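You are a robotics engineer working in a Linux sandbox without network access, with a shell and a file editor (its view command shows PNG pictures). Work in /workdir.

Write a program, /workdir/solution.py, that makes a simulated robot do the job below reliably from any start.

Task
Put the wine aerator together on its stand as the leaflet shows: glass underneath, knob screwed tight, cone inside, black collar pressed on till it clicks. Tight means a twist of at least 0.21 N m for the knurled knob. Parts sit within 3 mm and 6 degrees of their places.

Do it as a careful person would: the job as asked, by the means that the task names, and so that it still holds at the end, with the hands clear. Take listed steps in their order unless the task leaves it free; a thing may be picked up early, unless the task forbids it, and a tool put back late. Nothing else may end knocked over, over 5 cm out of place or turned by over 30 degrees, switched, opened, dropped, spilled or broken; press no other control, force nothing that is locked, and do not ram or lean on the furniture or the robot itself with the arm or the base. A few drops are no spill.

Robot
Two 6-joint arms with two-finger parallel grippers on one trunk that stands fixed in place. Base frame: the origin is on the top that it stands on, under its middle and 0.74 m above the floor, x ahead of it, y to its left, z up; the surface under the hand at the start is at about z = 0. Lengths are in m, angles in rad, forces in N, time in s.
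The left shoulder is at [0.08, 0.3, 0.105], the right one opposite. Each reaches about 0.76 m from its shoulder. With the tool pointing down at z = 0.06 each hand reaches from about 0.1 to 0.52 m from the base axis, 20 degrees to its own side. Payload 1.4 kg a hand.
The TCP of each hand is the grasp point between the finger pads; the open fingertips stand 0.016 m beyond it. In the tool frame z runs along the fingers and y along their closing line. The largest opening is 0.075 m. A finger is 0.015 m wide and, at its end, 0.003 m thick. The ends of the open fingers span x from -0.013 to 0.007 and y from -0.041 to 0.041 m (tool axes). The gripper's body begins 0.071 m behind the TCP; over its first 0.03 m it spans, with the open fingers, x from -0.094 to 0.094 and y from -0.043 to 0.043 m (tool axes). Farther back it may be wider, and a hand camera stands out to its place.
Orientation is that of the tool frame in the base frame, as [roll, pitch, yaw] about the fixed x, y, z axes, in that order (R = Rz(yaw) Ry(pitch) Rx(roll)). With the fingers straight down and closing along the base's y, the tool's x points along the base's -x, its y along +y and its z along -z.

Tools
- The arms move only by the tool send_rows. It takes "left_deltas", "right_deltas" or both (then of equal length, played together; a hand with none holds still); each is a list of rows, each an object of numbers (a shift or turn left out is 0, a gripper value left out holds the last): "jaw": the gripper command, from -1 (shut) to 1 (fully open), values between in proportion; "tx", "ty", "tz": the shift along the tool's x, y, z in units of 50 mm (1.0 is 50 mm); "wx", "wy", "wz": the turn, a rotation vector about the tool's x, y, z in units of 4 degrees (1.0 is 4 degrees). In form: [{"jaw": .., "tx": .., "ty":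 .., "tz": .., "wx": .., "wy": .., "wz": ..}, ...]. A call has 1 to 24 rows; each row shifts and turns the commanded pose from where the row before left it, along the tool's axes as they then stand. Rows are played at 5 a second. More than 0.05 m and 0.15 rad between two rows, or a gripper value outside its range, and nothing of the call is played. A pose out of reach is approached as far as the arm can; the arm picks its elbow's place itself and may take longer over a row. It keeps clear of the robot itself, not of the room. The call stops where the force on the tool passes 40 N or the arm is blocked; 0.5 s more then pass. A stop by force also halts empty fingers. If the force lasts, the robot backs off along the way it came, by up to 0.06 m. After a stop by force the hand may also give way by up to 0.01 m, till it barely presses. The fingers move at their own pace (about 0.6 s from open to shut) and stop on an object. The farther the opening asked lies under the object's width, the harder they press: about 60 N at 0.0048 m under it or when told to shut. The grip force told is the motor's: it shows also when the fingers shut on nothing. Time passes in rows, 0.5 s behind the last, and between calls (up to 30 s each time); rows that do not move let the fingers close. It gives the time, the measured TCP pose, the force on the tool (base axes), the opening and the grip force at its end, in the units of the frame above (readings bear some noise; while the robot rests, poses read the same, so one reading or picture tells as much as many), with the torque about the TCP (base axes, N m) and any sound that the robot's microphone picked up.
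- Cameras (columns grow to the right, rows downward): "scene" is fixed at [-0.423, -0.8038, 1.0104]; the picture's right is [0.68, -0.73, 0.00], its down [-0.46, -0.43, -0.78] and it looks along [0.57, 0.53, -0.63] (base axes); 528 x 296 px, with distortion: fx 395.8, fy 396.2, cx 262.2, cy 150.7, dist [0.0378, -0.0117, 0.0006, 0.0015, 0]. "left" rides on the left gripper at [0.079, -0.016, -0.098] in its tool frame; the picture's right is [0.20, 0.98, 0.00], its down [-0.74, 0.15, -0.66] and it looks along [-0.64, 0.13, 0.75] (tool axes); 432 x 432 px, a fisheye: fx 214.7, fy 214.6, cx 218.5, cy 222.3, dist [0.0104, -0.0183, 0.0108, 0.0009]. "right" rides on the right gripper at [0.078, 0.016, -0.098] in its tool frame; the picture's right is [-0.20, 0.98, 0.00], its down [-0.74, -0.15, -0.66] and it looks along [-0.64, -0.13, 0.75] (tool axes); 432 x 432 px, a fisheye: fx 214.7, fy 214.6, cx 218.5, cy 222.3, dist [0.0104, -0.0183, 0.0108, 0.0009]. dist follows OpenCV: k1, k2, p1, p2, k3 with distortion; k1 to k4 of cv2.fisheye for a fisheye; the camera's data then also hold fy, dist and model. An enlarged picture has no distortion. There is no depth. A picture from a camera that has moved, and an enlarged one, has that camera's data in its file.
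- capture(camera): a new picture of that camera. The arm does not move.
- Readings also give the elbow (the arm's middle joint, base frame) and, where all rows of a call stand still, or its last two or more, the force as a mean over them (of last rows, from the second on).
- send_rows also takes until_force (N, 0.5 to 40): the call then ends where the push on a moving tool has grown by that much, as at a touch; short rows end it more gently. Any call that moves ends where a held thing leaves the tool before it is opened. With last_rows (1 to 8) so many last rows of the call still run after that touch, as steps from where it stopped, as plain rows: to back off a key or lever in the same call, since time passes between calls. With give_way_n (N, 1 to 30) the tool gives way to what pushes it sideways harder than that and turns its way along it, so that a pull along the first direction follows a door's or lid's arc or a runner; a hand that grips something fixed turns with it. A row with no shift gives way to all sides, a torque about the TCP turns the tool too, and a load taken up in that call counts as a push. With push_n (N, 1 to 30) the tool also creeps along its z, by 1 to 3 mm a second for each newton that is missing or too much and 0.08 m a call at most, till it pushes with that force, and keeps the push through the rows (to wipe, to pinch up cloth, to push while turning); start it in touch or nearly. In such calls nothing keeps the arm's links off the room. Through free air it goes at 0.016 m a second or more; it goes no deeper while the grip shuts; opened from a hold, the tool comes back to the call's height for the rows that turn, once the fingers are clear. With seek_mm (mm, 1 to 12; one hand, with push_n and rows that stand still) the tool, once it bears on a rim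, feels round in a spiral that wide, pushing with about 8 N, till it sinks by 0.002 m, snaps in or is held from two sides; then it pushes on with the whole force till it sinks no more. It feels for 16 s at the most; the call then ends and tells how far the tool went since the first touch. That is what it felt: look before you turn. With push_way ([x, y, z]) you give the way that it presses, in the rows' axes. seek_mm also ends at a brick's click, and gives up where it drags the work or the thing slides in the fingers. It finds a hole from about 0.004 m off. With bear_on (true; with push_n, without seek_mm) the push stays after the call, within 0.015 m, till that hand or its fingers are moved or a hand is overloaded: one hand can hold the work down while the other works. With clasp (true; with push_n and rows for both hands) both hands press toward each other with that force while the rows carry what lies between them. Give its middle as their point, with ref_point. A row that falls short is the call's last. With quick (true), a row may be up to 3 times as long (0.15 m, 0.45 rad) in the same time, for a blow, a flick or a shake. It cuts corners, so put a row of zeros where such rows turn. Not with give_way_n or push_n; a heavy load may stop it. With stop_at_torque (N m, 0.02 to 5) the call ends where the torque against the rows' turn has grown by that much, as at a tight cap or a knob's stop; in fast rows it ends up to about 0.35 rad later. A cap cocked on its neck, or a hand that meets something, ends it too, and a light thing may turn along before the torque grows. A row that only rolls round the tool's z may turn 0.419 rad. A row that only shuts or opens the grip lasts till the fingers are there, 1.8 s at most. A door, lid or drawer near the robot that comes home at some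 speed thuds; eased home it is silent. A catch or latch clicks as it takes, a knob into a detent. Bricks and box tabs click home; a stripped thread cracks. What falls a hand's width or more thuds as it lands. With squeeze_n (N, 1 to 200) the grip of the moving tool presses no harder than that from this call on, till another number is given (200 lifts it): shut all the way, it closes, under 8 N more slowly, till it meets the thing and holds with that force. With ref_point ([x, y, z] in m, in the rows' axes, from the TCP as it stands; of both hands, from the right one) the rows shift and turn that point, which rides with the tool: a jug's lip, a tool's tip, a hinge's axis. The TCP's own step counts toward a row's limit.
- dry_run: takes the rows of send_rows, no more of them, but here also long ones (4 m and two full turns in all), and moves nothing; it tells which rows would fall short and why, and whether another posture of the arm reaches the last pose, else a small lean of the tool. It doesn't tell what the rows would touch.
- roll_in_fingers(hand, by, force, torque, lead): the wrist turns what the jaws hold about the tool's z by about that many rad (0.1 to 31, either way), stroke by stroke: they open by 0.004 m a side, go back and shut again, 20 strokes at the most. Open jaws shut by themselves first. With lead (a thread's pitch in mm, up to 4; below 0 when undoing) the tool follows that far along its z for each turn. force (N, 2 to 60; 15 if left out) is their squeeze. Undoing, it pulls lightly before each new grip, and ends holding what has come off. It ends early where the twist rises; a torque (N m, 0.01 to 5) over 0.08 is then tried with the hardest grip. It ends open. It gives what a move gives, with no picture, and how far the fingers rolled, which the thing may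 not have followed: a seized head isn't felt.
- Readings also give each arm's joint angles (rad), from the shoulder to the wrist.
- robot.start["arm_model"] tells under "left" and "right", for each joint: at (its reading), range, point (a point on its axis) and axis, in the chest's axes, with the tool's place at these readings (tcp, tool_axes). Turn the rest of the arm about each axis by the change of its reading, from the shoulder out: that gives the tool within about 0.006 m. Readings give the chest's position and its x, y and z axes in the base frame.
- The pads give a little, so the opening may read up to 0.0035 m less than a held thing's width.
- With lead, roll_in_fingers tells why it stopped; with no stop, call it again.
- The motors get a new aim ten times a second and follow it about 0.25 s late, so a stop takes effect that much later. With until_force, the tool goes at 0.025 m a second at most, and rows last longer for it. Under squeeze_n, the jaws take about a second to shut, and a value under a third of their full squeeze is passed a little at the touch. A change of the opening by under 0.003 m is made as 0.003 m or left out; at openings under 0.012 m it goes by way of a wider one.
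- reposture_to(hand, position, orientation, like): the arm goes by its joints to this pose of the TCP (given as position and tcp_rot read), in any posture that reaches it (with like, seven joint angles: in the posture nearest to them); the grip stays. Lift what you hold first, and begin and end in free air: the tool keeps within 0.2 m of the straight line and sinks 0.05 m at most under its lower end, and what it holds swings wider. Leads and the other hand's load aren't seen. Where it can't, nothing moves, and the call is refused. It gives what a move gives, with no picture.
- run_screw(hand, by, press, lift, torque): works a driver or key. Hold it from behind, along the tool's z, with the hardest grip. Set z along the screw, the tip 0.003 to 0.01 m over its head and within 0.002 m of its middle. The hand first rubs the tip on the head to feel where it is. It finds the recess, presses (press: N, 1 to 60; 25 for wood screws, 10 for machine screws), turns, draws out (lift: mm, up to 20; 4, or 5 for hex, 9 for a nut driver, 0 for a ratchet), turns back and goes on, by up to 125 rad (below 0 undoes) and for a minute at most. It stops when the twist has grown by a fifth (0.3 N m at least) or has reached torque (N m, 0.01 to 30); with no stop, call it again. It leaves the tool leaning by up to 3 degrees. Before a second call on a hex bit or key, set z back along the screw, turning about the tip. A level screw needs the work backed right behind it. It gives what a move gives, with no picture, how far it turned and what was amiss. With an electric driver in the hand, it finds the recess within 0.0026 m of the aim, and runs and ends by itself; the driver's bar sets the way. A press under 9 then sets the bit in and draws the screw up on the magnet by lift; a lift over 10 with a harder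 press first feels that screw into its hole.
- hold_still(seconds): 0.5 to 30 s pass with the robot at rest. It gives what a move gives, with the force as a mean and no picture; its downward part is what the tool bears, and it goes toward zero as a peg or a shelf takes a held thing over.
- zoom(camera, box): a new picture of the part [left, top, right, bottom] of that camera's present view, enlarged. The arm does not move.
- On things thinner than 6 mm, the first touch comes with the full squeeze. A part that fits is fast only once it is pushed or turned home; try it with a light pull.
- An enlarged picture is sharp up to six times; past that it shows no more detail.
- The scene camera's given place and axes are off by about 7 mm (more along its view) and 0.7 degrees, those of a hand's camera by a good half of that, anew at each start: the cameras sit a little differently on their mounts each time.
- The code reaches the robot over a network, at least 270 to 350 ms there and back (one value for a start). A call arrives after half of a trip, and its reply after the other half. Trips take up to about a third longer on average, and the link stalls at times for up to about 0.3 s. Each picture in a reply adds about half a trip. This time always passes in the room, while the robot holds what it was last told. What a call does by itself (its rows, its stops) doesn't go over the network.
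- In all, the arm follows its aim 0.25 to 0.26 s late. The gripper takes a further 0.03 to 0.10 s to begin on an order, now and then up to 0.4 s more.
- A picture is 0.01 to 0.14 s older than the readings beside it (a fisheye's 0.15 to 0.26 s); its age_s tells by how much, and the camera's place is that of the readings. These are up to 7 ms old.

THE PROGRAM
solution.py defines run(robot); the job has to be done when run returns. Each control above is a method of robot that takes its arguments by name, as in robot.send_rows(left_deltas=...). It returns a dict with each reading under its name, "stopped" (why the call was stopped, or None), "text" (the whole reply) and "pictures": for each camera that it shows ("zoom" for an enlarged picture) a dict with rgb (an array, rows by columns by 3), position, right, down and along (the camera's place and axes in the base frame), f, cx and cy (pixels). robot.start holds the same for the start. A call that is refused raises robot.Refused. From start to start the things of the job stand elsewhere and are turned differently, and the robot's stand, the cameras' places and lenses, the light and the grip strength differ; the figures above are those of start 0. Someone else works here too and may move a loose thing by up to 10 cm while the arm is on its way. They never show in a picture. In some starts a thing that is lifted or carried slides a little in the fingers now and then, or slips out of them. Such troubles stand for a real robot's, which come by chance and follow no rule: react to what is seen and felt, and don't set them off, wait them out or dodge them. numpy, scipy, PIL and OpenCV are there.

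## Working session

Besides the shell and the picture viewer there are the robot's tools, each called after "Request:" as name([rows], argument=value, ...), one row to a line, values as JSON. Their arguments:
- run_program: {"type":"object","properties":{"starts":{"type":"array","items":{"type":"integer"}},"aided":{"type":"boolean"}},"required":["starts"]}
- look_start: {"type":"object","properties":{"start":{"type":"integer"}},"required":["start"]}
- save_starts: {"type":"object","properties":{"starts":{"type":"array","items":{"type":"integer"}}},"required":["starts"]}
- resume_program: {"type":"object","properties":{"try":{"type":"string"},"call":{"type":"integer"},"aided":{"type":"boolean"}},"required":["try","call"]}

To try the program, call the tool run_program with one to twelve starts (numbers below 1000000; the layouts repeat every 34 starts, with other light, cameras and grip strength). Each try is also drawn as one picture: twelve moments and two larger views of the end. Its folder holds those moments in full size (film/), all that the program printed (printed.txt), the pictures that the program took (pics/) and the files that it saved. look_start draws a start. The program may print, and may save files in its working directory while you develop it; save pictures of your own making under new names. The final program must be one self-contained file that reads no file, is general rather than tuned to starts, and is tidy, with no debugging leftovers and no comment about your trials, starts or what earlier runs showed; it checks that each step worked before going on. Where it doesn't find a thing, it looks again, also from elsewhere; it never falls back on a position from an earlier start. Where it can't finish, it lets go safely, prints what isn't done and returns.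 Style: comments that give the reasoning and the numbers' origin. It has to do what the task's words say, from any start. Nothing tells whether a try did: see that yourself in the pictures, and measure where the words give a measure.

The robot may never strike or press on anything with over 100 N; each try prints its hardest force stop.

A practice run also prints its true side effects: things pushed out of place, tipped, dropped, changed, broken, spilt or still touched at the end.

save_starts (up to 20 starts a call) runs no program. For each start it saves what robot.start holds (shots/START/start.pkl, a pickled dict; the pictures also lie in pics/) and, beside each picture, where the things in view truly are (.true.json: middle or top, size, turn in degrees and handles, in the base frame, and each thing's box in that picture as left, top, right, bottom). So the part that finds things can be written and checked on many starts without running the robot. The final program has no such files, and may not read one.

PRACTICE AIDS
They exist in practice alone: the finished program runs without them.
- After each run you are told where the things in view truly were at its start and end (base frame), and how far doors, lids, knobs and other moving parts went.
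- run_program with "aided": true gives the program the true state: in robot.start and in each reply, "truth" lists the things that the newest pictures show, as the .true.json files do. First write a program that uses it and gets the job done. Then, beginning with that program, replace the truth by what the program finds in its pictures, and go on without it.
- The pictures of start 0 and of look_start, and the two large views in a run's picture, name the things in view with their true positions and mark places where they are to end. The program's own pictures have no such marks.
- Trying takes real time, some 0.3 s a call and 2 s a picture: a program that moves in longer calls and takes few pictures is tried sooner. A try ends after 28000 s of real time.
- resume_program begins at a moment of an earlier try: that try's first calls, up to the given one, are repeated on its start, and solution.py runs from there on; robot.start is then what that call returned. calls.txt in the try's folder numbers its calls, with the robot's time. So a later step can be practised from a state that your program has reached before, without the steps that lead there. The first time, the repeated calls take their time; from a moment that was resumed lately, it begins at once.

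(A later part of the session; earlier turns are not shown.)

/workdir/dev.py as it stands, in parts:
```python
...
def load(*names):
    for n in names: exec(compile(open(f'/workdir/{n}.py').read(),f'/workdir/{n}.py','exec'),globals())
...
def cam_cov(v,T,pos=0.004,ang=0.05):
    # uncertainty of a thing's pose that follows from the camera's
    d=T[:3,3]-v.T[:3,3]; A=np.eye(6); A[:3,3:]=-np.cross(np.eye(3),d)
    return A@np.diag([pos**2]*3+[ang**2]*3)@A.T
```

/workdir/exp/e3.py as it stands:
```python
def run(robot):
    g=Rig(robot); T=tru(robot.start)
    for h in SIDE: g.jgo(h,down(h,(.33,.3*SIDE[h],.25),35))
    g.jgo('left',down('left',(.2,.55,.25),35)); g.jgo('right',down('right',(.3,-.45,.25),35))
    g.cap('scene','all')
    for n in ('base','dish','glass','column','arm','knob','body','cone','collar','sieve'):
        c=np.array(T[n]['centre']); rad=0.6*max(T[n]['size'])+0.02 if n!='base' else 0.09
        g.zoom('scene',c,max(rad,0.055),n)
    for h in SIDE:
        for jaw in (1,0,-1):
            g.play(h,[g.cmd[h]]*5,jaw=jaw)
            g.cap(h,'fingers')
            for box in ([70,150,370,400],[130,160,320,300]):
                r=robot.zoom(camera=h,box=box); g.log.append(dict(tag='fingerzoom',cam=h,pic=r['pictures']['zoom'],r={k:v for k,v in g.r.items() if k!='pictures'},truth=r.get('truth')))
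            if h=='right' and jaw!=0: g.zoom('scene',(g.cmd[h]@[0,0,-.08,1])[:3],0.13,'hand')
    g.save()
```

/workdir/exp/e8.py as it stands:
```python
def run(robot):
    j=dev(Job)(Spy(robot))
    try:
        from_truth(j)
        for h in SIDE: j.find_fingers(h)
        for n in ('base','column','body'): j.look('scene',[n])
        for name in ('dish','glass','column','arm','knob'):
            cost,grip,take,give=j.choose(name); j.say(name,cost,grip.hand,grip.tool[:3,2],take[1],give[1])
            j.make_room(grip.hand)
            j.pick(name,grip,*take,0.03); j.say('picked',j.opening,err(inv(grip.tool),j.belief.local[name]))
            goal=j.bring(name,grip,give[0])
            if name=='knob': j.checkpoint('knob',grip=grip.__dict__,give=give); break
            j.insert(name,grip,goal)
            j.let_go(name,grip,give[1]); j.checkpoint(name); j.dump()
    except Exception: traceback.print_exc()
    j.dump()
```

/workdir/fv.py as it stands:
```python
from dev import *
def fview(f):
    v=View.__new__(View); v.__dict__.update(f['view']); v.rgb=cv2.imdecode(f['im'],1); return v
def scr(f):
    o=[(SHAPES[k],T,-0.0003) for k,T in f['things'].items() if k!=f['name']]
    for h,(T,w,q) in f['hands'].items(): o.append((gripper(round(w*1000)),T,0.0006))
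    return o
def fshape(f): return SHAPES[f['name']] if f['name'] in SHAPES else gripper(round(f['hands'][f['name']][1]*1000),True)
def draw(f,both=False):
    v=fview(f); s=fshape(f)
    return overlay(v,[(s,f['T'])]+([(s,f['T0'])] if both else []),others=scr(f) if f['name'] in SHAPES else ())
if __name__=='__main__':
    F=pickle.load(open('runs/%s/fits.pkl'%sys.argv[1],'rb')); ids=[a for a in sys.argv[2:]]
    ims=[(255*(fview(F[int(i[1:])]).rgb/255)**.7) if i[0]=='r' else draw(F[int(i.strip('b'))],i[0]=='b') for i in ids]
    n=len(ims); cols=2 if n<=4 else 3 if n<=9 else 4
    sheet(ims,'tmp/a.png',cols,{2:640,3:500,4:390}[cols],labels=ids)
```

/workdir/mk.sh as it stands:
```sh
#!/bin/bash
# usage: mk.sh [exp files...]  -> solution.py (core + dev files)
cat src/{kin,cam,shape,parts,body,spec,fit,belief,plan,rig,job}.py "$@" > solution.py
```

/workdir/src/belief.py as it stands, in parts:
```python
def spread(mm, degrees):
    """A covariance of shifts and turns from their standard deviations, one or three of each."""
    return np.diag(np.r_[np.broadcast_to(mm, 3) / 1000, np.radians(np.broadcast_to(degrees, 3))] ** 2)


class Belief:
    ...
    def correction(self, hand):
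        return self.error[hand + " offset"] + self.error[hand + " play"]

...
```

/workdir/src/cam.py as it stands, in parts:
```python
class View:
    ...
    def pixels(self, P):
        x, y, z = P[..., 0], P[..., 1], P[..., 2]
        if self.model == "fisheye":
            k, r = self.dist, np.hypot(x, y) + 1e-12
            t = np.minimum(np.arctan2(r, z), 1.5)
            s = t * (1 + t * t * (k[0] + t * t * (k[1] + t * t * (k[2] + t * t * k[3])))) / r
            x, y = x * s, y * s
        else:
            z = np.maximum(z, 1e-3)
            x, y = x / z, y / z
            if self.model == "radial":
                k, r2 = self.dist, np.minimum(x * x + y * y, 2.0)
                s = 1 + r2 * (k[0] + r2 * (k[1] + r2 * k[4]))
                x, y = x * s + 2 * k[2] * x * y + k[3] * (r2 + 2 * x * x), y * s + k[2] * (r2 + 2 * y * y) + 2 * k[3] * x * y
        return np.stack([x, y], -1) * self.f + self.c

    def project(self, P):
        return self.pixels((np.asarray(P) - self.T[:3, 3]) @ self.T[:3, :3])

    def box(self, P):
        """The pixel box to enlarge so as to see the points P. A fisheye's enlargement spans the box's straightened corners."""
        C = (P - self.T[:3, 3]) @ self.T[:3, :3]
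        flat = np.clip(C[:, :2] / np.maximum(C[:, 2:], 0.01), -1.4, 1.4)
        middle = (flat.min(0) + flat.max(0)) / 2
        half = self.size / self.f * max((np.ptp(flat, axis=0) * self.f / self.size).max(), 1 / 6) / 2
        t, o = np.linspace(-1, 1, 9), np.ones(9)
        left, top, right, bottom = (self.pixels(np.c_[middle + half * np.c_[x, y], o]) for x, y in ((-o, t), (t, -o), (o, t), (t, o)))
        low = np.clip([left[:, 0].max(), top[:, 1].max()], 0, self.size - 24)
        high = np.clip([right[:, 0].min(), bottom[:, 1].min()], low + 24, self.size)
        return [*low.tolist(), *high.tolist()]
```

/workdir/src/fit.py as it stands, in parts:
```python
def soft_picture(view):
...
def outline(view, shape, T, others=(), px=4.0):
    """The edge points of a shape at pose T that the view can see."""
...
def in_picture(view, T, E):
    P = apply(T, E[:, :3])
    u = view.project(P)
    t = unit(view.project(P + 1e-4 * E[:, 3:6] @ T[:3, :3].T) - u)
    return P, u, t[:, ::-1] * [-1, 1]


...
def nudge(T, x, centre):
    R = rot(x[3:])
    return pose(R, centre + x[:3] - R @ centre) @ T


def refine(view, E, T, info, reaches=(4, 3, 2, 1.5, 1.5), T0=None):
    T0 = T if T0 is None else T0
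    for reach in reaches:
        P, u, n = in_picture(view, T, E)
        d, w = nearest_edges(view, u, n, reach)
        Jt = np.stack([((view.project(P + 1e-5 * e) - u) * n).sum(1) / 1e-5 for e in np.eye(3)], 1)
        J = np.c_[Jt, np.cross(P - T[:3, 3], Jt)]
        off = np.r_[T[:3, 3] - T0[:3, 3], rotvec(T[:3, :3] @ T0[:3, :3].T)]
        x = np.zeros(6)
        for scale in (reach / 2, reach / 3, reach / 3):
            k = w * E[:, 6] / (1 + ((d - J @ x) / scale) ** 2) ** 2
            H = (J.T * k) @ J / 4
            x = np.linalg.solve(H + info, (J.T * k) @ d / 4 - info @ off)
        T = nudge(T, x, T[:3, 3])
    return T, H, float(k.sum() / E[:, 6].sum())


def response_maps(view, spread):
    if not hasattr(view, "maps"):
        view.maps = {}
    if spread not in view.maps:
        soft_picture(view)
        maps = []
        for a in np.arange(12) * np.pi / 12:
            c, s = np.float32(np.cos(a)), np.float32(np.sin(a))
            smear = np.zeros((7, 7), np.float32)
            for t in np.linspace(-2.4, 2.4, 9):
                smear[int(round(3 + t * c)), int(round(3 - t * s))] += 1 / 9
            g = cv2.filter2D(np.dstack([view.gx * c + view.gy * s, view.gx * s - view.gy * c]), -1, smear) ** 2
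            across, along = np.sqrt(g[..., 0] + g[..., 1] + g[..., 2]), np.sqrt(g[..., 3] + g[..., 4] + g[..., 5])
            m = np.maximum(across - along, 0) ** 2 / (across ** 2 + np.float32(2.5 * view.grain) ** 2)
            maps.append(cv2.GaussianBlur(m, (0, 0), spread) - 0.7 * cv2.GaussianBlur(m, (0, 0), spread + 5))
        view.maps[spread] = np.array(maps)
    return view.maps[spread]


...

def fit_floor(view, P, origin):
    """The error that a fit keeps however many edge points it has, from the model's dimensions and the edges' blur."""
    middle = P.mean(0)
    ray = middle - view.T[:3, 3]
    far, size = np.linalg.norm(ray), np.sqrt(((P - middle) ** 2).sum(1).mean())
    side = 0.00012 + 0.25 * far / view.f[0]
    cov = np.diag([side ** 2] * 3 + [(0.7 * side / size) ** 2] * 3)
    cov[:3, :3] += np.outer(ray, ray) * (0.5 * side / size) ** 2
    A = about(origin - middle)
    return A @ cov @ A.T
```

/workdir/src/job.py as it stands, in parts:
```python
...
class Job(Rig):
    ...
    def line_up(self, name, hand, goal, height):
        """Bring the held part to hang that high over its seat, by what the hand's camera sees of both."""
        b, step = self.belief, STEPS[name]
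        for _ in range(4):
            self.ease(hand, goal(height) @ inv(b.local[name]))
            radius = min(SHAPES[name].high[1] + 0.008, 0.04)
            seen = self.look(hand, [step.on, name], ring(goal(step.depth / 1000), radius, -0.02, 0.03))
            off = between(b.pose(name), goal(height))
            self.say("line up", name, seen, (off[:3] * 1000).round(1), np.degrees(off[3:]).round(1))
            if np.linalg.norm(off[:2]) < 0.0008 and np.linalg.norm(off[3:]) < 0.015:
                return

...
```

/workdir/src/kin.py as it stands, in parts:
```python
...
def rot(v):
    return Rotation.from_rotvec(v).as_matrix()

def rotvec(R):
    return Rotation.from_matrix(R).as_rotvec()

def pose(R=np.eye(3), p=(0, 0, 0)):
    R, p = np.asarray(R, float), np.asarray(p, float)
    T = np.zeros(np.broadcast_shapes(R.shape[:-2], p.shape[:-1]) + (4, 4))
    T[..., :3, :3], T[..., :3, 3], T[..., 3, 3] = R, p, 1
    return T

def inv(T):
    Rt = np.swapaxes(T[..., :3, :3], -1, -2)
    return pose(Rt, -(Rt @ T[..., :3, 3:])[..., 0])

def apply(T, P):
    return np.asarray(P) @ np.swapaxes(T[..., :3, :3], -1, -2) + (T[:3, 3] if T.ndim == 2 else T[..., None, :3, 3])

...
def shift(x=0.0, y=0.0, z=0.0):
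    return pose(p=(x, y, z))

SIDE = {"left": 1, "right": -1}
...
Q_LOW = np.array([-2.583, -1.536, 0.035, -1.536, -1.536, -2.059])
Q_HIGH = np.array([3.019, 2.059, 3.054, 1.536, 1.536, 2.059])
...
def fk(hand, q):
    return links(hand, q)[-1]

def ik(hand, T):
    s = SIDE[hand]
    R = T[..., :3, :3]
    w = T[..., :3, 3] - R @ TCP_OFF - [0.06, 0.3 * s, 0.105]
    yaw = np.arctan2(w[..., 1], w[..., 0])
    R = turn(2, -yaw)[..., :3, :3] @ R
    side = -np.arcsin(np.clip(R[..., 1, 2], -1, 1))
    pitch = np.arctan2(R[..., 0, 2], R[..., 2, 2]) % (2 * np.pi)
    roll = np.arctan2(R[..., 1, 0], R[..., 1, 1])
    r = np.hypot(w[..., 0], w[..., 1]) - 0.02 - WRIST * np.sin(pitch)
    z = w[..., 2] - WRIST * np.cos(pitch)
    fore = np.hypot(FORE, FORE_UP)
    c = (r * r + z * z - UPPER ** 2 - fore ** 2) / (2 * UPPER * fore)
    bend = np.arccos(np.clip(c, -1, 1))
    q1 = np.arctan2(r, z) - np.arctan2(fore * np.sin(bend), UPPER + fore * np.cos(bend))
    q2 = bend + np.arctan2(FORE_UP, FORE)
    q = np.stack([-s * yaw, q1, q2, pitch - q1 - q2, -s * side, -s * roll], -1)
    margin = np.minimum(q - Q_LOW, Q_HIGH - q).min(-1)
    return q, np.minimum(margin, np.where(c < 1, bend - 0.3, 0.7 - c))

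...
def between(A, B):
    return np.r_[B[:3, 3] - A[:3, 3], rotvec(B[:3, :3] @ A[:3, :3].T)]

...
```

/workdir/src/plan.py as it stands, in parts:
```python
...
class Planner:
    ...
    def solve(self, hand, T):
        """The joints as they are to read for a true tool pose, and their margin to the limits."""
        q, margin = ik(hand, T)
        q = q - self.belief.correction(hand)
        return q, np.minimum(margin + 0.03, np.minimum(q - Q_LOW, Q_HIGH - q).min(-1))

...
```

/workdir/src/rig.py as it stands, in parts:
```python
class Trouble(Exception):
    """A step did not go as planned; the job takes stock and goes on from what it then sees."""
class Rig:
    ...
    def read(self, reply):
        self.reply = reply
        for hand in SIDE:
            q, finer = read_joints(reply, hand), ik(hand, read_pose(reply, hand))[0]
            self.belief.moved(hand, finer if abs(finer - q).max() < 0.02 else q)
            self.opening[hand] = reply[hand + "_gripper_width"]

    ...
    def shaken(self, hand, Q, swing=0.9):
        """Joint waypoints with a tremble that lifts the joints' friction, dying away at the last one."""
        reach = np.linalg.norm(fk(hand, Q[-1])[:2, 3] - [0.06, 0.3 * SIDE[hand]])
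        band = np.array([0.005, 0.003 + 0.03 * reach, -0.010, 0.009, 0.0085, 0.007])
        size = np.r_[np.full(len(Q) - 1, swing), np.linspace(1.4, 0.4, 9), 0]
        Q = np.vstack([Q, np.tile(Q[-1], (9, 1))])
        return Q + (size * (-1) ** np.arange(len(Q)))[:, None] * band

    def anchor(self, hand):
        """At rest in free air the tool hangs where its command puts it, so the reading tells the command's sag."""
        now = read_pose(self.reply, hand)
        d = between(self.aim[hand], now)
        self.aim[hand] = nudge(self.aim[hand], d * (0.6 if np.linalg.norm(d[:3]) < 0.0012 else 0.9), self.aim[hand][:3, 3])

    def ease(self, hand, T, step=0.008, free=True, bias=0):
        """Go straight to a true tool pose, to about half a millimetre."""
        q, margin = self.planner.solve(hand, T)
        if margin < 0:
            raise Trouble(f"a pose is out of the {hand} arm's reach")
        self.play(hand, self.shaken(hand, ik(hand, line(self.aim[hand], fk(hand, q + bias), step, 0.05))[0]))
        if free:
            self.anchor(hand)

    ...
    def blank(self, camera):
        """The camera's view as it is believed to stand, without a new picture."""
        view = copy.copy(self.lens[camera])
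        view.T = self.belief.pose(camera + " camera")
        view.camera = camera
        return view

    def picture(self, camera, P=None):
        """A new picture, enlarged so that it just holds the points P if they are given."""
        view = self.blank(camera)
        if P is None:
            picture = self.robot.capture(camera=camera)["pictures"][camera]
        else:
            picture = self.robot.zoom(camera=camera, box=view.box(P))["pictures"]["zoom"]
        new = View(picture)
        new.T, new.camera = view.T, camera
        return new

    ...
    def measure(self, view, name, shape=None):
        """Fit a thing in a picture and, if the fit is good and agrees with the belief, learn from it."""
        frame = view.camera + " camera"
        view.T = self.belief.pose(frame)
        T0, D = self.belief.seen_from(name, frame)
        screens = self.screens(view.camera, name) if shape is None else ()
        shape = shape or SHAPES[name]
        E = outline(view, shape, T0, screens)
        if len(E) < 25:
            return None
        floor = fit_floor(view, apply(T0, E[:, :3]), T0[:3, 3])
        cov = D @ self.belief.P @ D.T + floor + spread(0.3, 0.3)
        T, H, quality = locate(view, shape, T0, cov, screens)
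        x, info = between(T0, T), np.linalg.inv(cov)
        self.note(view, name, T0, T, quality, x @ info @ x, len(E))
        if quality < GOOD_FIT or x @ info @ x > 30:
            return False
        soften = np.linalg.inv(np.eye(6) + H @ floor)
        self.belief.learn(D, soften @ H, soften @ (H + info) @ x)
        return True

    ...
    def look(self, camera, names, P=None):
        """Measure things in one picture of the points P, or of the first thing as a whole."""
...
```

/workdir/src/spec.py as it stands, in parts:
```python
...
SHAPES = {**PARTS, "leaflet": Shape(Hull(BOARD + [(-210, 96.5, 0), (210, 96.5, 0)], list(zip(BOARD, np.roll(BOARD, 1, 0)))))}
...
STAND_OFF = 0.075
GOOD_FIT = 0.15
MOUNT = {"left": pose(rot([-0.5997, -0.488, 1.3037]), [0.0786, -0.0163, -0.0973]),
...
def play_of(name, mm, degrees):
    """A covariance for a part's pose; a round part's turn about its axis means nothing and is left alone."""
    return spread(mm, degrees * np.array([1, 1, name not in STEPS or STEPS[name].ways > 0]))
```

```bash
cd /workdir && python - <<'E'
s=open('src/fit.py').read()
a=s.index('def response_maps'); b=s.index('def fit_floor')
new='''def edge_maps(view, blur):
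    """For twelve directions, how much more like an edge each pixel is than its surroundings."""
    if not hasattr(view, "maps"):
        soft_picture(view)
        sharp = []
        for a in np.arange(12) * np.pi / 12:
            c, s = np.float32(np.cos(a)), np.float32(np.sin(a))
            smear = np.zeros((7, 7), np.float32)
            for t in np.linspace(-2.4, 2.4, 9):
                smear[int(round(3 + t * c)), int(round(3 - t * s))] += 1 / 9
            across, along = (np.sqrt(cv2.transform(cv2.filter2D(g, -1, smear) ** 2, np.ones((1, 3))))
                             for g in (view.gx * c + view.gy * s, view.gx * s - view.gy * c))
            sharp.append(np.maximum(across - along, 0) ** 2 / (across ** 2 + np.float32(2.5 * view.grain) ** 2))
        view.maps = {0: sharp}
    if blur not in view.maps:
        maps = np.array([cv2.GaussianBlur(m, (0, 0), blur) - 0.7 * cv2.blur(m, (int(6 * blur + 10) | 1,) * 2) for m in view.maps[0]])
        maps[:, [0, -1]] = maps[:, :, [0, -1]] = 0
        view.maps[blur] = maps * np.float32(np.hypot(blur, 1.5) / 2)
    return view.maps[blur]


def edge_scores(view, E, poses, blur):
    """How well an outline lies on the picture's edges at each of many poses."""
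    maps, out = edge_maps(view, blur), []
    E = E.astype(np.float32)
    for i in range(0, len(poses), 500):
        T = (inv(view.T) @ poses[i:i + 500]).astype(np.float32)
        u = view.pixels(apply(T, E[:, :3]))
        t = view.pixels(apply(T, E[:, :3] + 0.001 * E[:, 3:6])) - u
        way = np.rint(np.arctan2(t[..., 0], -t[..., 1]) * (12 / np.pi)).astype(int) % 12
        x, y = (np.clip(u[..., k] + 0.5, 0, view.size[k] - 1).astype(int) for k in (0, 1))
        out.append(maps[way, y, x] @ E[:, 6] / E[:, 6].sum())
    return np.concatenate(out)


def nudged(T, X):
    return pose(rot(X[:, 3:]) @ T[:3, :3], T[:3, 3] + X[:, :3])


def search(view, E, T0, cov, keep=5):
    """Likely poses: draw many, keep the best that differ, and draw round those again on sharper maps."""
    E = E[np.linspace(0, len(E) - 1, min(len(E), 110)).astype(int)]
    J = pixel_slopes(view, *in_picture(view, T0, E), T0[:3, 3])
    metric, info = J.T @ J / len(J), np.linalg.inv(cov)
    rng = np.random.default_rng(0)
    scatter = np.sqrt(np.trace(metric @ cov))
    blur = float(np.clip(2 ** np.round(np.log2(scatter / 3.5)), 1, 16))
    X = rng.multivariate_normal(np.zeros(6), 2 * cov, int(np.clip(600 * scatter, 600, 9000)), check_valid="ignore")
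    X[0] = 0
    while True:
        score = edge_scores(view, E, nudged(T0, X), blur) - 0.0015 * ((X @ info) * X).sum(1)
        best = []
        for _ in range(keep if blur == 1 else 16):
            best.append(X[score.argmax()])
            score[(((X - best[-1]) @ metric) * (X - best[-1])).sum(1) < (1.3 * blur) ** 2] = -9
        if blur == 1:
            return nudged(T0, np.array(best))
        steps = rng.multivariate_normal(np.zeros(6), np.linalg.inv(info + metric / (0.45 * blur) ** 2), 200, check_valid="ignore")
        steps[0] = 0
        X = (np.array(best)[:, None] + steps).reshape(-1, 6)
        blur /= 2


def locate(view, shape, T0, cov, others=()):
    """Fit a shape whose pose is T0 with covariance cov (shift, then turn about its origin)."""
    E = outline(view, shape, T0, others)
    if len(E) < 20:
        return T0, np.zeros((6, 6)), 0.0
    info = np.linalg.inv(cov)
    fits = [refine(view, E, T, info, (4, 3, 2, 1.5), T0) for T in (T0, *search(view, E, T0, cov))]
    T = max(fits, key=lambda fit: fit[2] - 0.002 * between(T0, fit[0]) @ info @ between(T0, fit[0]))[0]
    E = outline(view, shape, T, others, 3.0)
    if len(E) < 20:
        return T0, np.zeros((6, 6)), 0.0
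    return refine(view, E, T, info, (3, 2, 1.5, 1.5), T0)


'''
s=s[:a]+new+s[b:]
s=s.replace('''        Jt = np.stack([((view.project(P + 1e-5 * e) - u) * n).sum(1) / 1e-5 for e in np.eye(3)], 1)
        J = np.c_[Jt, np.cross(P - T[:3, 3], Jt)]
        off = np.r_[T[:3, 3] - T0[:3, 3], rotvec(T[:3, :3] @ T0[:3, :3].T)]
''','''        J, off = pixel_slopes(view, P, u, n, T[:3, 3]), between(T0, T)
''')
s=s.replace('''def refine(''','''def pixel_slopes(view, P, u, n, origin):
    """By how many pixels each edge point moves across its edge for a shift, and a turn about the origin."""
    J = ((view.project(P + 1e-5 * np.eye(3)[:, None]) - u) * n).sum(-1).T / 1e-5
    return np.c_[J, np.cross(P - origin, J)]


def refine(''')
open('src/fit.py','w').write(s)
s=open('src/cam.py').read()
s=s.replace("return np.stack([x, y], -1) * self.f + self.c","return np.stack([x * float(self.f[0]) + float(self.c[0]), y * float(self.f[1]) + float(self.c[1])], -1)")
open('src/cam.py','w').write(s)
s=open('src/kin.py').read()
s=s.replace("    bend = np.arccos(np.clip(c, -1, 1))\n","    bend = np.arccos(np.clip(c, -1, 0.98))\n")
s=s.replace("np.where(c < 1, bend - 0.3, 0.7 - c))","np.where(c < 0.98, bend - 0.35, 0.83 - c))")
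open('src/kin.py','w').write(s)
s=open('src/rig.py').read()
s=s.replace("[0.005, 0.003 + 0.03 * reach, -0.010, 0.009, 0.0085, 0.007]","[0.005, 0.002 + 0.031 * reach, -0.0115, 0.012, 0.010, 0.0085]")
s=s.replace("np.linspace(1.4, 0.4, 9)","np.linspace(1.85, 0.4, 12)").replace("np.tile(Q[-1], (9, 1))","np.tile(Q[-1], (12, 1))")
s=s.replace("(0.6 if np.linalg.norm(d[:3]) < 0.0012 else 0.9)","(0.4 if np.linalg.norm(d[:3]) < 0.002 else 0.8)")
s=s.replace('''        q, margin = self.planner.solve(hand, T)
        if margin < 0:
            raise Trouble(f"a pose is out of the {hand} arm's reach")
''','''        q = np.clip(self.planner.solve(hand, T)[0], Q_LOW + 0.02, Q_HIGH - 0.02)
        if np.linalg.norm(between(fk(hand, q + self.belief.correction(hand)), T)[:3]) > 0.02:
            raise Trouble(f"a pose is out of the {hand} arm's reach")
''')
open('src/rig.py','w').write(s)
E
cat > t11.py <<'E'
# robustness of locate on logged fits with disturbed priors
from fv import *
import glob,time
rng=np.random.default_rng(0); res={}
for run in sys.argv[2:]:
  F=pickle.load(open('runs/%s/fits.pkl'%run,'rb'))
  for i,f in list(enumerate(F))[::int(sys.argv[1])]:
    if f['q']<0.2 or f['name'] not in SHAPES: continue
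    v=fview(f); s=SHAPES[f['name']]; o=scr(f); T=f['T']
    if f['name']=='base' and run<'016': T=shift(z=-.003)@T
    cov=cam_cov(v,T,0.003,0.03 if v.camera!='scene' else 0.003)+play_of(f['name'],4,1.5)+spread(.3,.3)
    for k in range(2):
        x=rng.multivariate_normal(np.zeros(6),cov*1.5); T0=nudge(T,x,T[:3,3]); t0=time.time()
        T1,H,q=locate(v,s,T0,cov,o); e=np.linalg.norm(apply(T1,s.middle)-apply(T,s.middle))*1000
        res.setdefault(f['name'],[]).append((e,q,f['q'],time.time()-t0))
        if e>2.5: print(run,i,f['name'],v.camera,'err %.1f q %.2f was %.2f'%(e,q,f['q']))
for n,r in res.items():
    r=np.array(r); print(n,len(r),'ok',(r[:,0]<2.5).mean().round(2),'t',r[:,3].mean().round(2))
E
python t11.py 1 015_start28 015_start14; python fv.py 015_start28 23 24 26 28
```

```text
015_start28 11 base scene err 3.2 q 0.16 was 0.38
015_start28 11 base scene err 8.5 q 0.19 was 0.38
015_start28 12 dish scene err 21.1 q 0.11 was 0.35
015_start28 12 dish scene err 18.3 q 0.12 was 0.35
015_start28 23 glass right err 3.4 q 0.37 was 0.27
015_start28 24 glass right err 3.3 q 0.32 was 0.22
015_start28 24 glass right err 3.2 q 0.32 was 0.22
015_start14 3 column scene err 4.2 q 0.42 was 0.35
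015_start14 3 column scene err 5.6 q 0.53 was 0.35
015_start14 4 body scene err 4.5 q 0.42 was 0.55
015_start14 13 base scene err 3.9 q 0.28 was 0.34
base 32 ok 0.91 t 0.22
column 4 ok 0.5 t 0.12
body 4 ok 0.75 t 0.13
dish 46 ok 0.96 t 0.24
glass 12 ok 0.75 t 0.18
```

View /workdir/tmp/a.png

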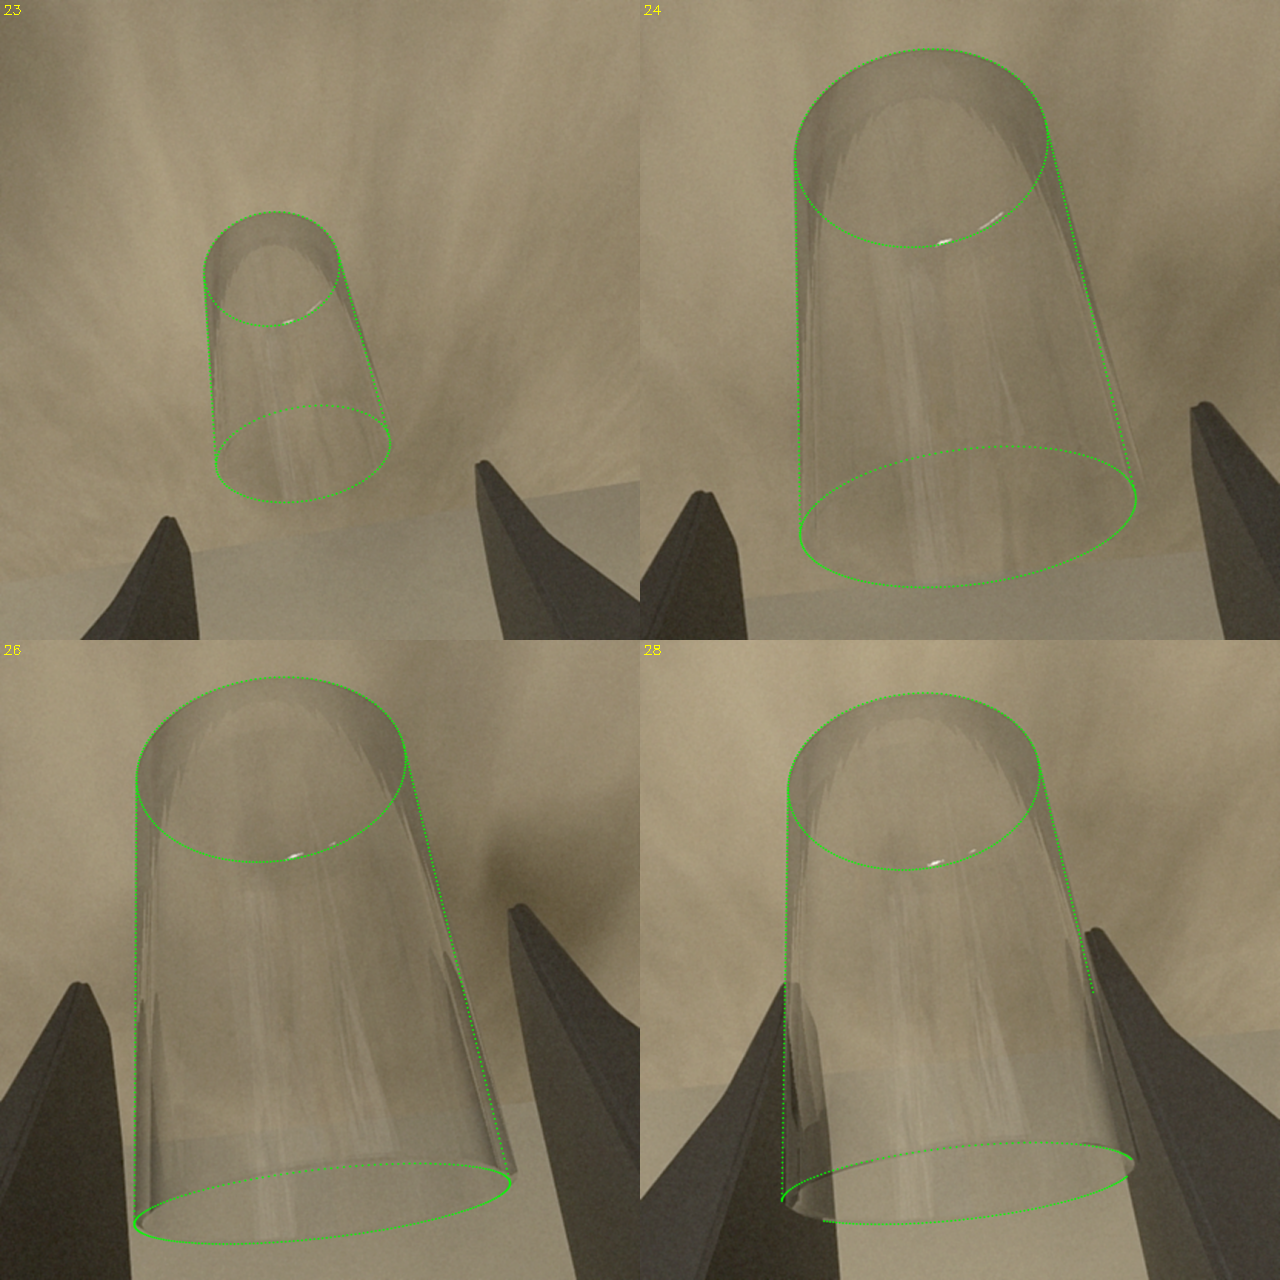

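```bash
cd /workdir && python - <<'E'
s=open('src/cam.py').read()
s=s.replace('''        t, o = np.linspace''','''        if half.max() > 0.8:
            return None
        t, o = np.linspace''')
s=s.replace("-1.4, 1.4)","-1.5, 1.5)")
open('src/cam.py','w').write(s)
s=open('src/rig.py').read()
s=s.replace('''        if P is None:
            picture = self.robot.capture''','''        box = None if P is None else view.box(P)
        if box is None:
            picture = self.robot.capture''').replace("box=view.box(P))","box=box)")
s=s.replace("floor = fit_floor(view, apply(T0, E[:, :3]), T0[:3, 3])","floor = fit_floor(view, apply(T0, E[:, :3]), T0[:3, 3]) * (5 if name == \"glass\" else 1)")
open('src/rig.py','w').write(s)
s=open('src/job.py').read()
s=s.replace("< 0.0008 and","< 0.001 and")
open('src/job.py','w').write(s)
s=open('src/spec.py').read()
s=s.replace("GOOD_FIT = 0.15","GOOD_FIT = 0.18")
open('src/spec.py','w').write(s)
s=open('exp/e8.py').read()
s=s.replace("for n in ('base','column','body'): j.look('scene',[n])","""for n in ('base','column','body','arm','collar','dish'): j.look('scene',[n])
        for h in SIDE:
            v=j.blank(h)
            for n in ('base','arm','body','collar','column','dish'): j.measure(v,n)""")
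open('exp/e8.py','w').write(s)
E
./mk.sh exp/util.py exp/harness.py exp/e8.py
```

```text
(no output)
```

Request:
run_program(starts=[14,28], aided=true)

```text
start 14: the program ran to its end; ended at 194 s after 78 calls; force stops 0; side effects: none; picture: runs/017_start14/film.png
truly, at the start (base frame, m): slate base middle [0.324, -0.088, 0.03], turned -173.0 degrees; drip dish middle [0.43, 0.216, 0.009], turned -43.0 degrees; small tasting glass middle [0.236, -0.294, 0.037], turned -103.0 degrees; square column middle [0.185, 0.012, 0.01], turned 99.0 degrees; wooden arm middle [0.358, 0.084, 0.008], turned -61.0 degrees; aerator body middle [0.351, -0.38, 0.043], turned -6.0 degrees; spreader cone middle [0.39, -0.252, 0.023], turned 62.0 degrees; sediment sieve middle [0.13, -0.13, 0.012], turned 56.0 degrees; knurled knob middle [0.35, 0.277, 0.011], turned -70.0 degrees; pouring collar middle [0.212, -0.465, 0.022], turned -46.0 degrees; wine aerator leaflet middle [0.623, 0.102, 0.133], turned -88.0 degrees
truly, at the end (base frame, m): slate base middle [0.324, -0.088, 0.03], turned -173.0 degrees; drip dish middle [0.284, -0.093, 0.029], turned -92.0 degrees; small tasting glass middle [0.286, -0.09, 0.061], turned -41.0 degrees; square column middle [0.174, -0.013, 0.01], turned 59.0 degrees; wooden arm middle [0.358, 0.084, 0.008], turned -61.0 degrees; aerator body middle [0.351, -0.38, 0.043], turned -6.0 degrees; spreader cone middle [0.39, -0.252, 0.023], turned 62.0 degrees; sediment sieve middle [0.13, -0.13, 0.012], turned 56.0 degrees; knurled knob middle [0.35, 0.277, 0.011], turned -70.0 degrees; pouring collar middle [0.212, -0.465, 0.022], turned -46.0 degrees; wine aerator leaflet middle [0.623, 0.102, 0.133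], turned -88.0 degrees
h [-2. -2. -3.]
      fit38 right glass q=0.39 m=2.6 n=276 move [-0.5 -0.2  1.1  0.2 -0.8 -0. ] vs truth [-2. -1. -2.]
 57  134s cpu   9 line up glass {'dish': True, 'glass': True} [ 0.3 -0.9 -0.1] [-0.2  0.1 -0.2]
 58  139s cpu   9 down glass 9.0 [0.3 0.1 0.9] [ 0.1 -0.1  0.1]
 59  143s cpu   9 down glass -3.0 [2.5 3.  3.8] [ 0.7 -0.7  0.1]
      fit39 right glass q=0.31 m=0.3 n=326 move [-0.4 -0.3 -0.1 -0.1 -0.   0. ] vs truth [-2. -1. -2.]
      fit40 right dish q=0.36 m=0.7 n=612 move [-0.2  0.5  0.   0.  -0.1  0. ] vs truth [-2. -1. -3.]
 60  143s cpu   9 end glass [2.5 2.5 0.7] [ 0.6 -0.7  0. ]
      fit41 right glass q=0.27 m=3.2 n=405 move [ 1.9  3.   1.1  0.6 -0.8  0.1] vs truth [-2. -2. -1.]
      fit42 right dish q=0.36 m=3.2 n=617 move [-0.5 -1.2 -1.5 -0.3  0.3 -0. ] vs truth [-3. -3. -5.]
 64  154s cpu   9 left glass {'glass': True, 'dish': True} [-0.3 -1.   1.4] [-0.1  0.5 -0. ]
 64  154s cpu   9 CHECKPOINT glass
 64  154s cpu   9 column 2.569075720235599 left [ 0.9994  0.     -0.0349] False False
      fit43 left column q=0.42 m=0.3 n=247 move [-0.4 -0.2  0.7  0.1 -0.6 -0.2] vs truth [-3. -0.  1.]
      fit44 left column q=0.29 m=0.7 n=272 move [-0.3  0.9 -0.5  0.3 -0.1  0.1] vs truth [-3.  1. -0.]
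      fit45 left column q=0.34 m=1.0 n=251 move [-0.3 -0.5 -0.5  0.1 -0.4 -0. ] vs truth [-3. -1. -0.]
      fit46 left column q=0.45 m=0.7 n=214 move [-0.1  0.2 -0.2  0.9 -1.5  0.2] vs truth [-3.  0. -0.]
 77  190s cpu  10 picked {'left': 0.0194, 'right': 0.0614} [ 0.2 -0.1  0.2 -1.5  0.6 -0.2]
   TEXT 78 stopped in row 6 (left hand): the held thing left the tool; the commanded pose is now the measured one
Traceback (most recent call last):
  File "solution.py", line 1175, in run
    goal=j.bring(name,grip,give[0])
  File "solution.py", line 1066, in bring
    self.travel(hand, self.planner.solve(hand, goal(depth + HOVER) @ inv(b.local[name]))[0])
    ~~~~~~~~~~~^^^^^^^^^^^^^^^^^^^^^^^^^^^^^^^^^^^^^^^^^^^^^^^^^^^^^^^^^^^^^^^^^^^^^^^^^^^^^
  File "solution.py", line 919, in travel
    self.play(hand, np.vstack([Q, self.shaken(hand, q[None])]))
    ~~~~~~~~~^^^^^^^^^^^^^^^^^^^^^^^^^^^^^^^^^^^^^^^^^^^^^^^^^^
  File "solution.py", line 878, in play
    self.send(hand, rows)
    ~~~~~~~~~^^^^^^^^^^^^
  File "solution.py", line 867, in send
    raise Trouble(f"the {hand} arm stopped: {self.reply['stopped']}")
<run_path>.Trouble: the left arm stopped: stopped in row 6 (left hand): the held thing left the tool; the commanded pose is now the measured one

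start 28: the program ran to its end; ended at 393 s after 158 calls; force stops 0; side effects: aer knob is still touched; picture: runs/017_start28/film.png
truly, at the start (base frame, m): slate base middle [0.362, 0.028, 0.03], turned -68.0 degrees; drip dish middle [0.19, 0.147, 0.009], turned -47.0 degrees; small tasting glass middle [0.18, -0.438, 0.037], turned 60.0 degrees; square column middle [0.314, 0.246, 0.01], turned 71.0 degrees; wooden arm middle [0.421, 0.303, 0.008], turned 72.0 degrees; aerator body middle [0.393, -0.257, 0.043], turned 165.0 degrees; spreader cone middle [0.489, -0.156, 0.023], turned 64.0 degrees; sediment sieve middle [0.205, -0.312, 0.012], turned -83.0 degrees; knurled knob middle [0.176, -0.039, 0.011], turned 99.0 degrees; pouring collar middle [0.249, -0.217, 0.022], turned -96.0 degrees; wine aerator leaflet middle [0.622, 0.249, 0.133], turned -93.0 degrees
truly, at the end (base frame, m): slate base middle [0.362, 0.028, 0.03], turned -68.0 degrees; drip dish middle [0.377, -0.008, 0.029], turned -47.0 degrees; small tasting glass middle [0.38, -0.007, 0.061], turned -178.0 degrees; square column middle [0.343, 0.074, 0.1], turned -68.0 degrees; wooden arm middle [0.362, 0.028, 0.157], turned -68.0 degrees; aerator body middle [0.393, -0.257, 0.043], turned 165.0 degrees; spreader cone middle [0.489, -0.156, 0.023], turned 64.0 degrees; sediment sieve middle [0.205, -0.312, 0.012], turned -83.0 degrees; knurled knob middle [0.344, 0.074, 0.185], turned 84.0 degrees; pouring collar middle [0.249, -0.217, 0.022], turned -96.0 degrees; wine aerator leaflet middle [0.622, 0.249, 0.133], turned -93.0 degrees
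     fit78 scene arm q=0.36 m=0.9 n=55 move [-0.7  0.3  0.1 -0.  -0.  -0.2] vs truth [-4.  6. -2.]
      fit79 left column q=0.47 m=0.5 n=226 move [ 0.4  0.3  0.5 -0.  -0.1  0.1] vs truth [-5.  6. -6.]
      fit80 left arm q=0.37 m=0.3 n=308 move [-0.1 -0.1 -0.1  0.   0.1 -0.1] vs truth [-4.  6. -3.]
129  316s cpu  15 line up arm {'column': True, 'arm': True} [0.4 0.1 0.5] [-0.2 -0.1  0.1]
130  320s cpu  15 down arm 21.5 [-0.1 -0.6  1.1] [ 0.  -0.1 -0. ]
131  325s cpu  15 down arm 9.5 [-0.2  0.5  0.4] [ 0.1 -0.1 -0. ]
132  330s cpu  15 down arm -3.0 [0.  0.2 3. ] [-0.3 -0.2  0. ]
      fit81 left arm q=0.38 m=0.0 n=552 move [-0.  -0.1  0.   0.1  0.1  0.1] vs truth [-4.  7. -2.]
      fit82 left column q=0.23 m=0.7 n=154 move [ 1.  -0.3  1.   0.  -0.3 -0.1] vs truth [-4.  5. -5.]
133  330s cpu  16 end arm [-0.3  0.5 -1. ] [-0.   0.1  0.1]
      fit83 left arm q=0.31 m=3.8 n=702 move [ 0.1  0.7  0.1  2.   0.7 -0.2] vs truth [-4.  8. -3.]
      fit84 left column q=0.28 m=4.1 n=136 move [ 0.7 -1.3  1.8  0.1 -0.1  0.1] vs truth [-4.  5. -5.]
137  341s cpu  16 left arm {'arm': True, 'column': True} [-0.9  0.2 -1.9] [ 0.   2.2 -0.2]
137  341s cpu  16 CHECKPOINT arm
137  341s cpu  16 knob 0.32425240888652684 right [ 0.5878  0.     -0.809 ] False False
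      fit85 right knob q=0.42 m=1.0 n=332 move [-1.8  0.4 -2.9 -0.2  0.4 -0. ] vs truth [-2.  0. -3.]
      fit86 right knob q=0.40 m=0.8 n=523 move [-0.6  0.4 -0.2  0.2  0.1 -0. ] vs truth [-1.  2. -0.]
      fit87 right knob q=0.38 m=0.4 n=585 move [-0.2  0.3  0.4  0.3 -0.1  0. ] vs truth [-1.  2.  0.]
      fit88 right knob q=0.46 m=0.2 n=476 move [-0.2  0.4  0.3  0.3  0.3 -0. ] vs truth [0. 2. 0.]
150  376s cpu  18 picked {'left': 0.0359, 'right': 0.0311} [-0.4  0.3 -0.1 -0.3 -0.2  0.2]
      fit89 right base q=0.41 m=2.0 n=372 move [ 5.  -0.7  3.1  0.2 -0.4 -0.2] vs truth [0. 6. 3.]
      fit90 right column q=0.48 m=1.0 n=250 move [-0.4 -0.2  0.6  0.3  0.3  0.2] vs truth [-4.  7. -6.]
      fit91 right knob q=0.46 m=0.0 n=500 move [ 0.1  0.1 -0.1 -0.   0.1  0. ] vs truth [-5.  7. -2.]
      fit92 scene column q=0.57 m=0.1 n=77 move [-0.5  0.   1.2  0.1 -0.   0.1] vs truth [-5.  7. -5.]
      fit93 right column q=0.29 m=0.6 n=99 move [-0.1  0.5  0.6 -0.  -0.2  0. ] vs truth [-5.  7. -6.]
      fit94 right knob q=0.46 m=0.5 n=284 move [-0.1 -0.1  0.1  0.3 -0.3  0. ] vs truth [-5.  6. -2.]
158  392s cpu  19 line up knob {'column': True, 'knob': True} [0.3 0.5 5.3] [ 0.3 -0.4  0. ]
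158  392s cpu  19 CHECKPOINT knob
```

```bash
cd /workdir && grep -v TEXT runs/017_start28/printed.txt | sed -n '56,100p' | cut -c1-120; python fv.py 017_start28 r52 r57 r66 r76 r79 r83 r90 r91 r93
```

```text
 61  142s cpu   9 line up glass {'dish': True, 'glass': True} [1.  1.5 1.5] [ 0.4 -0.3 -0.1]
      fit43 right dish q=0.33 m=0.7 n=722 move [-0.4  0.2  0.   0.   0.1  0. ] vs truth [-3.  7. -3.]
      fit44 right glass q=0.42 m=0.0 n=290 move [-0.  -0.   0.1  0.  -0.1  0. ] vs truth [-2.  6. -1.]
 63  147s cpu   9 line up glass {'dish': True, 'glass': True} [-0.3  0.3  0.8] [0.2 0.1 0.1]
 64  151s cpu   9 down glass 9.0 [-0.1  0.9  1.3] [ 0.3 -0.2 -0. ]
 65  156s cpu   9 down glass -3.0 [2.1 1.9 4.8] [ 0.4 -0.5  0. ]
      fit45 right glass q=0.24 m=1.9 n=414 move [ 0.1  0.2 -1.  -0.4  0.4 -0. ] vs truth [-1.  7. -1.]
      fit46 right dish q=0.31 m=0.5 n=641 move [ 0.4 -0.2  0.3  0.1  0.  -0. ] vs truth [-2.  6. -2.]
 66  156s cpu   9 end glass [1.8 2.2 0.9] [-0.  -0.2  0.1]
      fit47 right glass q=0.21 m=2.5 n=398 move [ 2.7  1.1  0.5  0.6 -0.4 -0.1] vs truth [-2.  5. -2.]
      fit48 right dish q=0.35 m=2.4 n=608 move [-1.1 -0.6 -1.5 -0.1  0.2  0. ] vs truth [-2.  5. -4.]
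 70  166s cpu  10 left glass {'glass': True, 'dish': True} [0.1 0.9 1.4] [ 0.3  0.4 -0. ]
 70  166s cpu  10 CHECKPOINT glass
 70  166s cpu  10 column 1.869779224375513 left [ 0.9659  0.     -0.2588] False False
      fit49 left column q=0.63 m=0.6 n=284 move [-2.3  0.3  0.1 -0.1 -0.1  0. ] vs truth [-9.  9.  0.]
      fit50 left column q=0.57 m=2.1 n=318 move [-0.6  0.5 -0.8 -0.1 -0.5  0. ] vs truth [-8. 10. -1.]
      fit51 left column q=0.37 m=0.9 n=326 move [-0.8  0.5 -0.6  0.1 -0.1  0.1] vs truth [-8. 10. -1.]
      fit52 left column q=0.36 m=0.5 n=332 move [-0.4  0.1 -0.   0.  -0.1  0. ] vs truth [-8.  9. -0.]
      fit53 left column q=0.55 m=0.8 n=243 move [ 0.5 -0.5  0.1 -0.4 -1.5  0. ] vs truth [-8.  9. -1.]
 85  206s cpu  11 picked {'left': 0.0197, 'right': 0.0616} [-0.3  0.5 -0.2 -1.4  0.1 -0.4]
      fit54 left base q=0.39 m=1.6 n=323 move [ 3.2 -0.4  5.1 -0.1 -0.7  0.4] vs truth [0. 6. 5.]
      fit55 left column q=0.33 m=0.1 n=245 move [ 0.3 -0.2 -0.2 -0.3 -0.3  0.2] vs truth [-4.  6. -6.]
      fit56 scene base q=0.42 m=0.2 n=678 move [-0.1  0.1 -0.1 -0.1  0.  -0.2] vs truth [-3.  6.  0.]
      fit57 scene column q=0.29 m=0.1 n=180 move [ 0.2 -0.3  0.1 -0.  -0.1 -0.1] vs truth [-4.  6. -6.]
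      fit58 left base q=0.34 m=2.2 n=498 move [-0.  -0.8  0.8  0.1  0.2  0.2] vs truth [-3.  5.  1.]
      fit59 left column q=0.37 m=0.6 n=143 move [-0.1 -0.1  0.3 -0.1  0.2  0. ] vs truth [-4.  6. -7.]
 93  225s cpu  12 line up column {'base': True, 'column': True} [ 0.7 -1.5  2.5] [-0.2  0.1  0.2]
      fit60 left base q=0.34 m=1.5 n=517 move [-0.3 -0.5  0.2  0.1  0.1 -0.1] vs truth [-4.  6.  0.]
      fit61 left column q=0.30 m=1.1 n=141 move [ 0.1 -0.2  0.3  0.   0.1 -0. ] vs truth [-4.  6. -7.]
 95  229s cpu  12 line up column {'base': True, 'column': True} [ 1.3 -0.3  0.8] [-0.1 -0.6  0.1]
      fit62 left base q=0.34 m=3.5 n=516 move [ 0.8  0.6 -0.1  0.1  0.   0.1] vs truth [-3.  7.  0.]
      fit63 left column q=0.39 m=1.0 n=139 move [-0.1  0.2 -0.3 -0.2  0.1 -0. ] vs truth [-4.  7. -7.]
 97  233s cpu  12 line up column {'base': True, 'column': True} [ 0.2  0.1 -0.3] [ 0.2 -0.   0.1]
 98  238s cpu  12 down column 39.3 [ 0.3 -0.3  0.7] [0.  0.1 0.2]
 99  243s cpu  12 down column 27.3 [ 0.9 -1.5  6.3] [-0.5 -0.4 -0.1]
      fit64 left column q=0.36 m=0.0 n=224 move [ 0.  -0.1 -0.  -0.   0.   0. ] vs truth [-6.  6. -7.]
      fit65 left base q=0.39 m=1.0 n=202 move [-1.  -0.3 -0.3 -0.   0.1 -0.2] vs truth [-5.  6. -0.]
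100  243s cpu  12 end column [ 1.8 -1.2 33.9] [-0.5 -0.5  0. ]
      fit66 left column q=0.40 m=1.2 n=183 move [-0.4  0.5 -2.9  0.   0.1 -0.9] vs truth [-5.  6. -6.]
      fit67 left base q=0.34 m=3.2 n=327 move [ 0.7 -1.1  2.6 -0.2 -0.1 -0.1] vs truth [-3.  6.  3.]
104  254s cpu  13 left column {'column': True, 'base': True} [-0.1 -0.1 -3.5] [-0.  -0.1 -0.8]
104  254s cpu  13 CHECKPOINT column
104  254s cpu  13 arm 1.5612874587511234 left [ 0.4695  0.     -0.8829] False False
      fit68 left arm q=0.31 m=3.1 n=676 move [-5.1  0.3 -4.7 -0.3  1.  -0.2] vs truth [-16.   8.  -5.]
      fit69 left arm q=0.31 m=1.2 n=798 move [-0.6 -0.8 -0.2 -0.1  0.4 -0. ] vs truth [-13.   8.  -1.]
```

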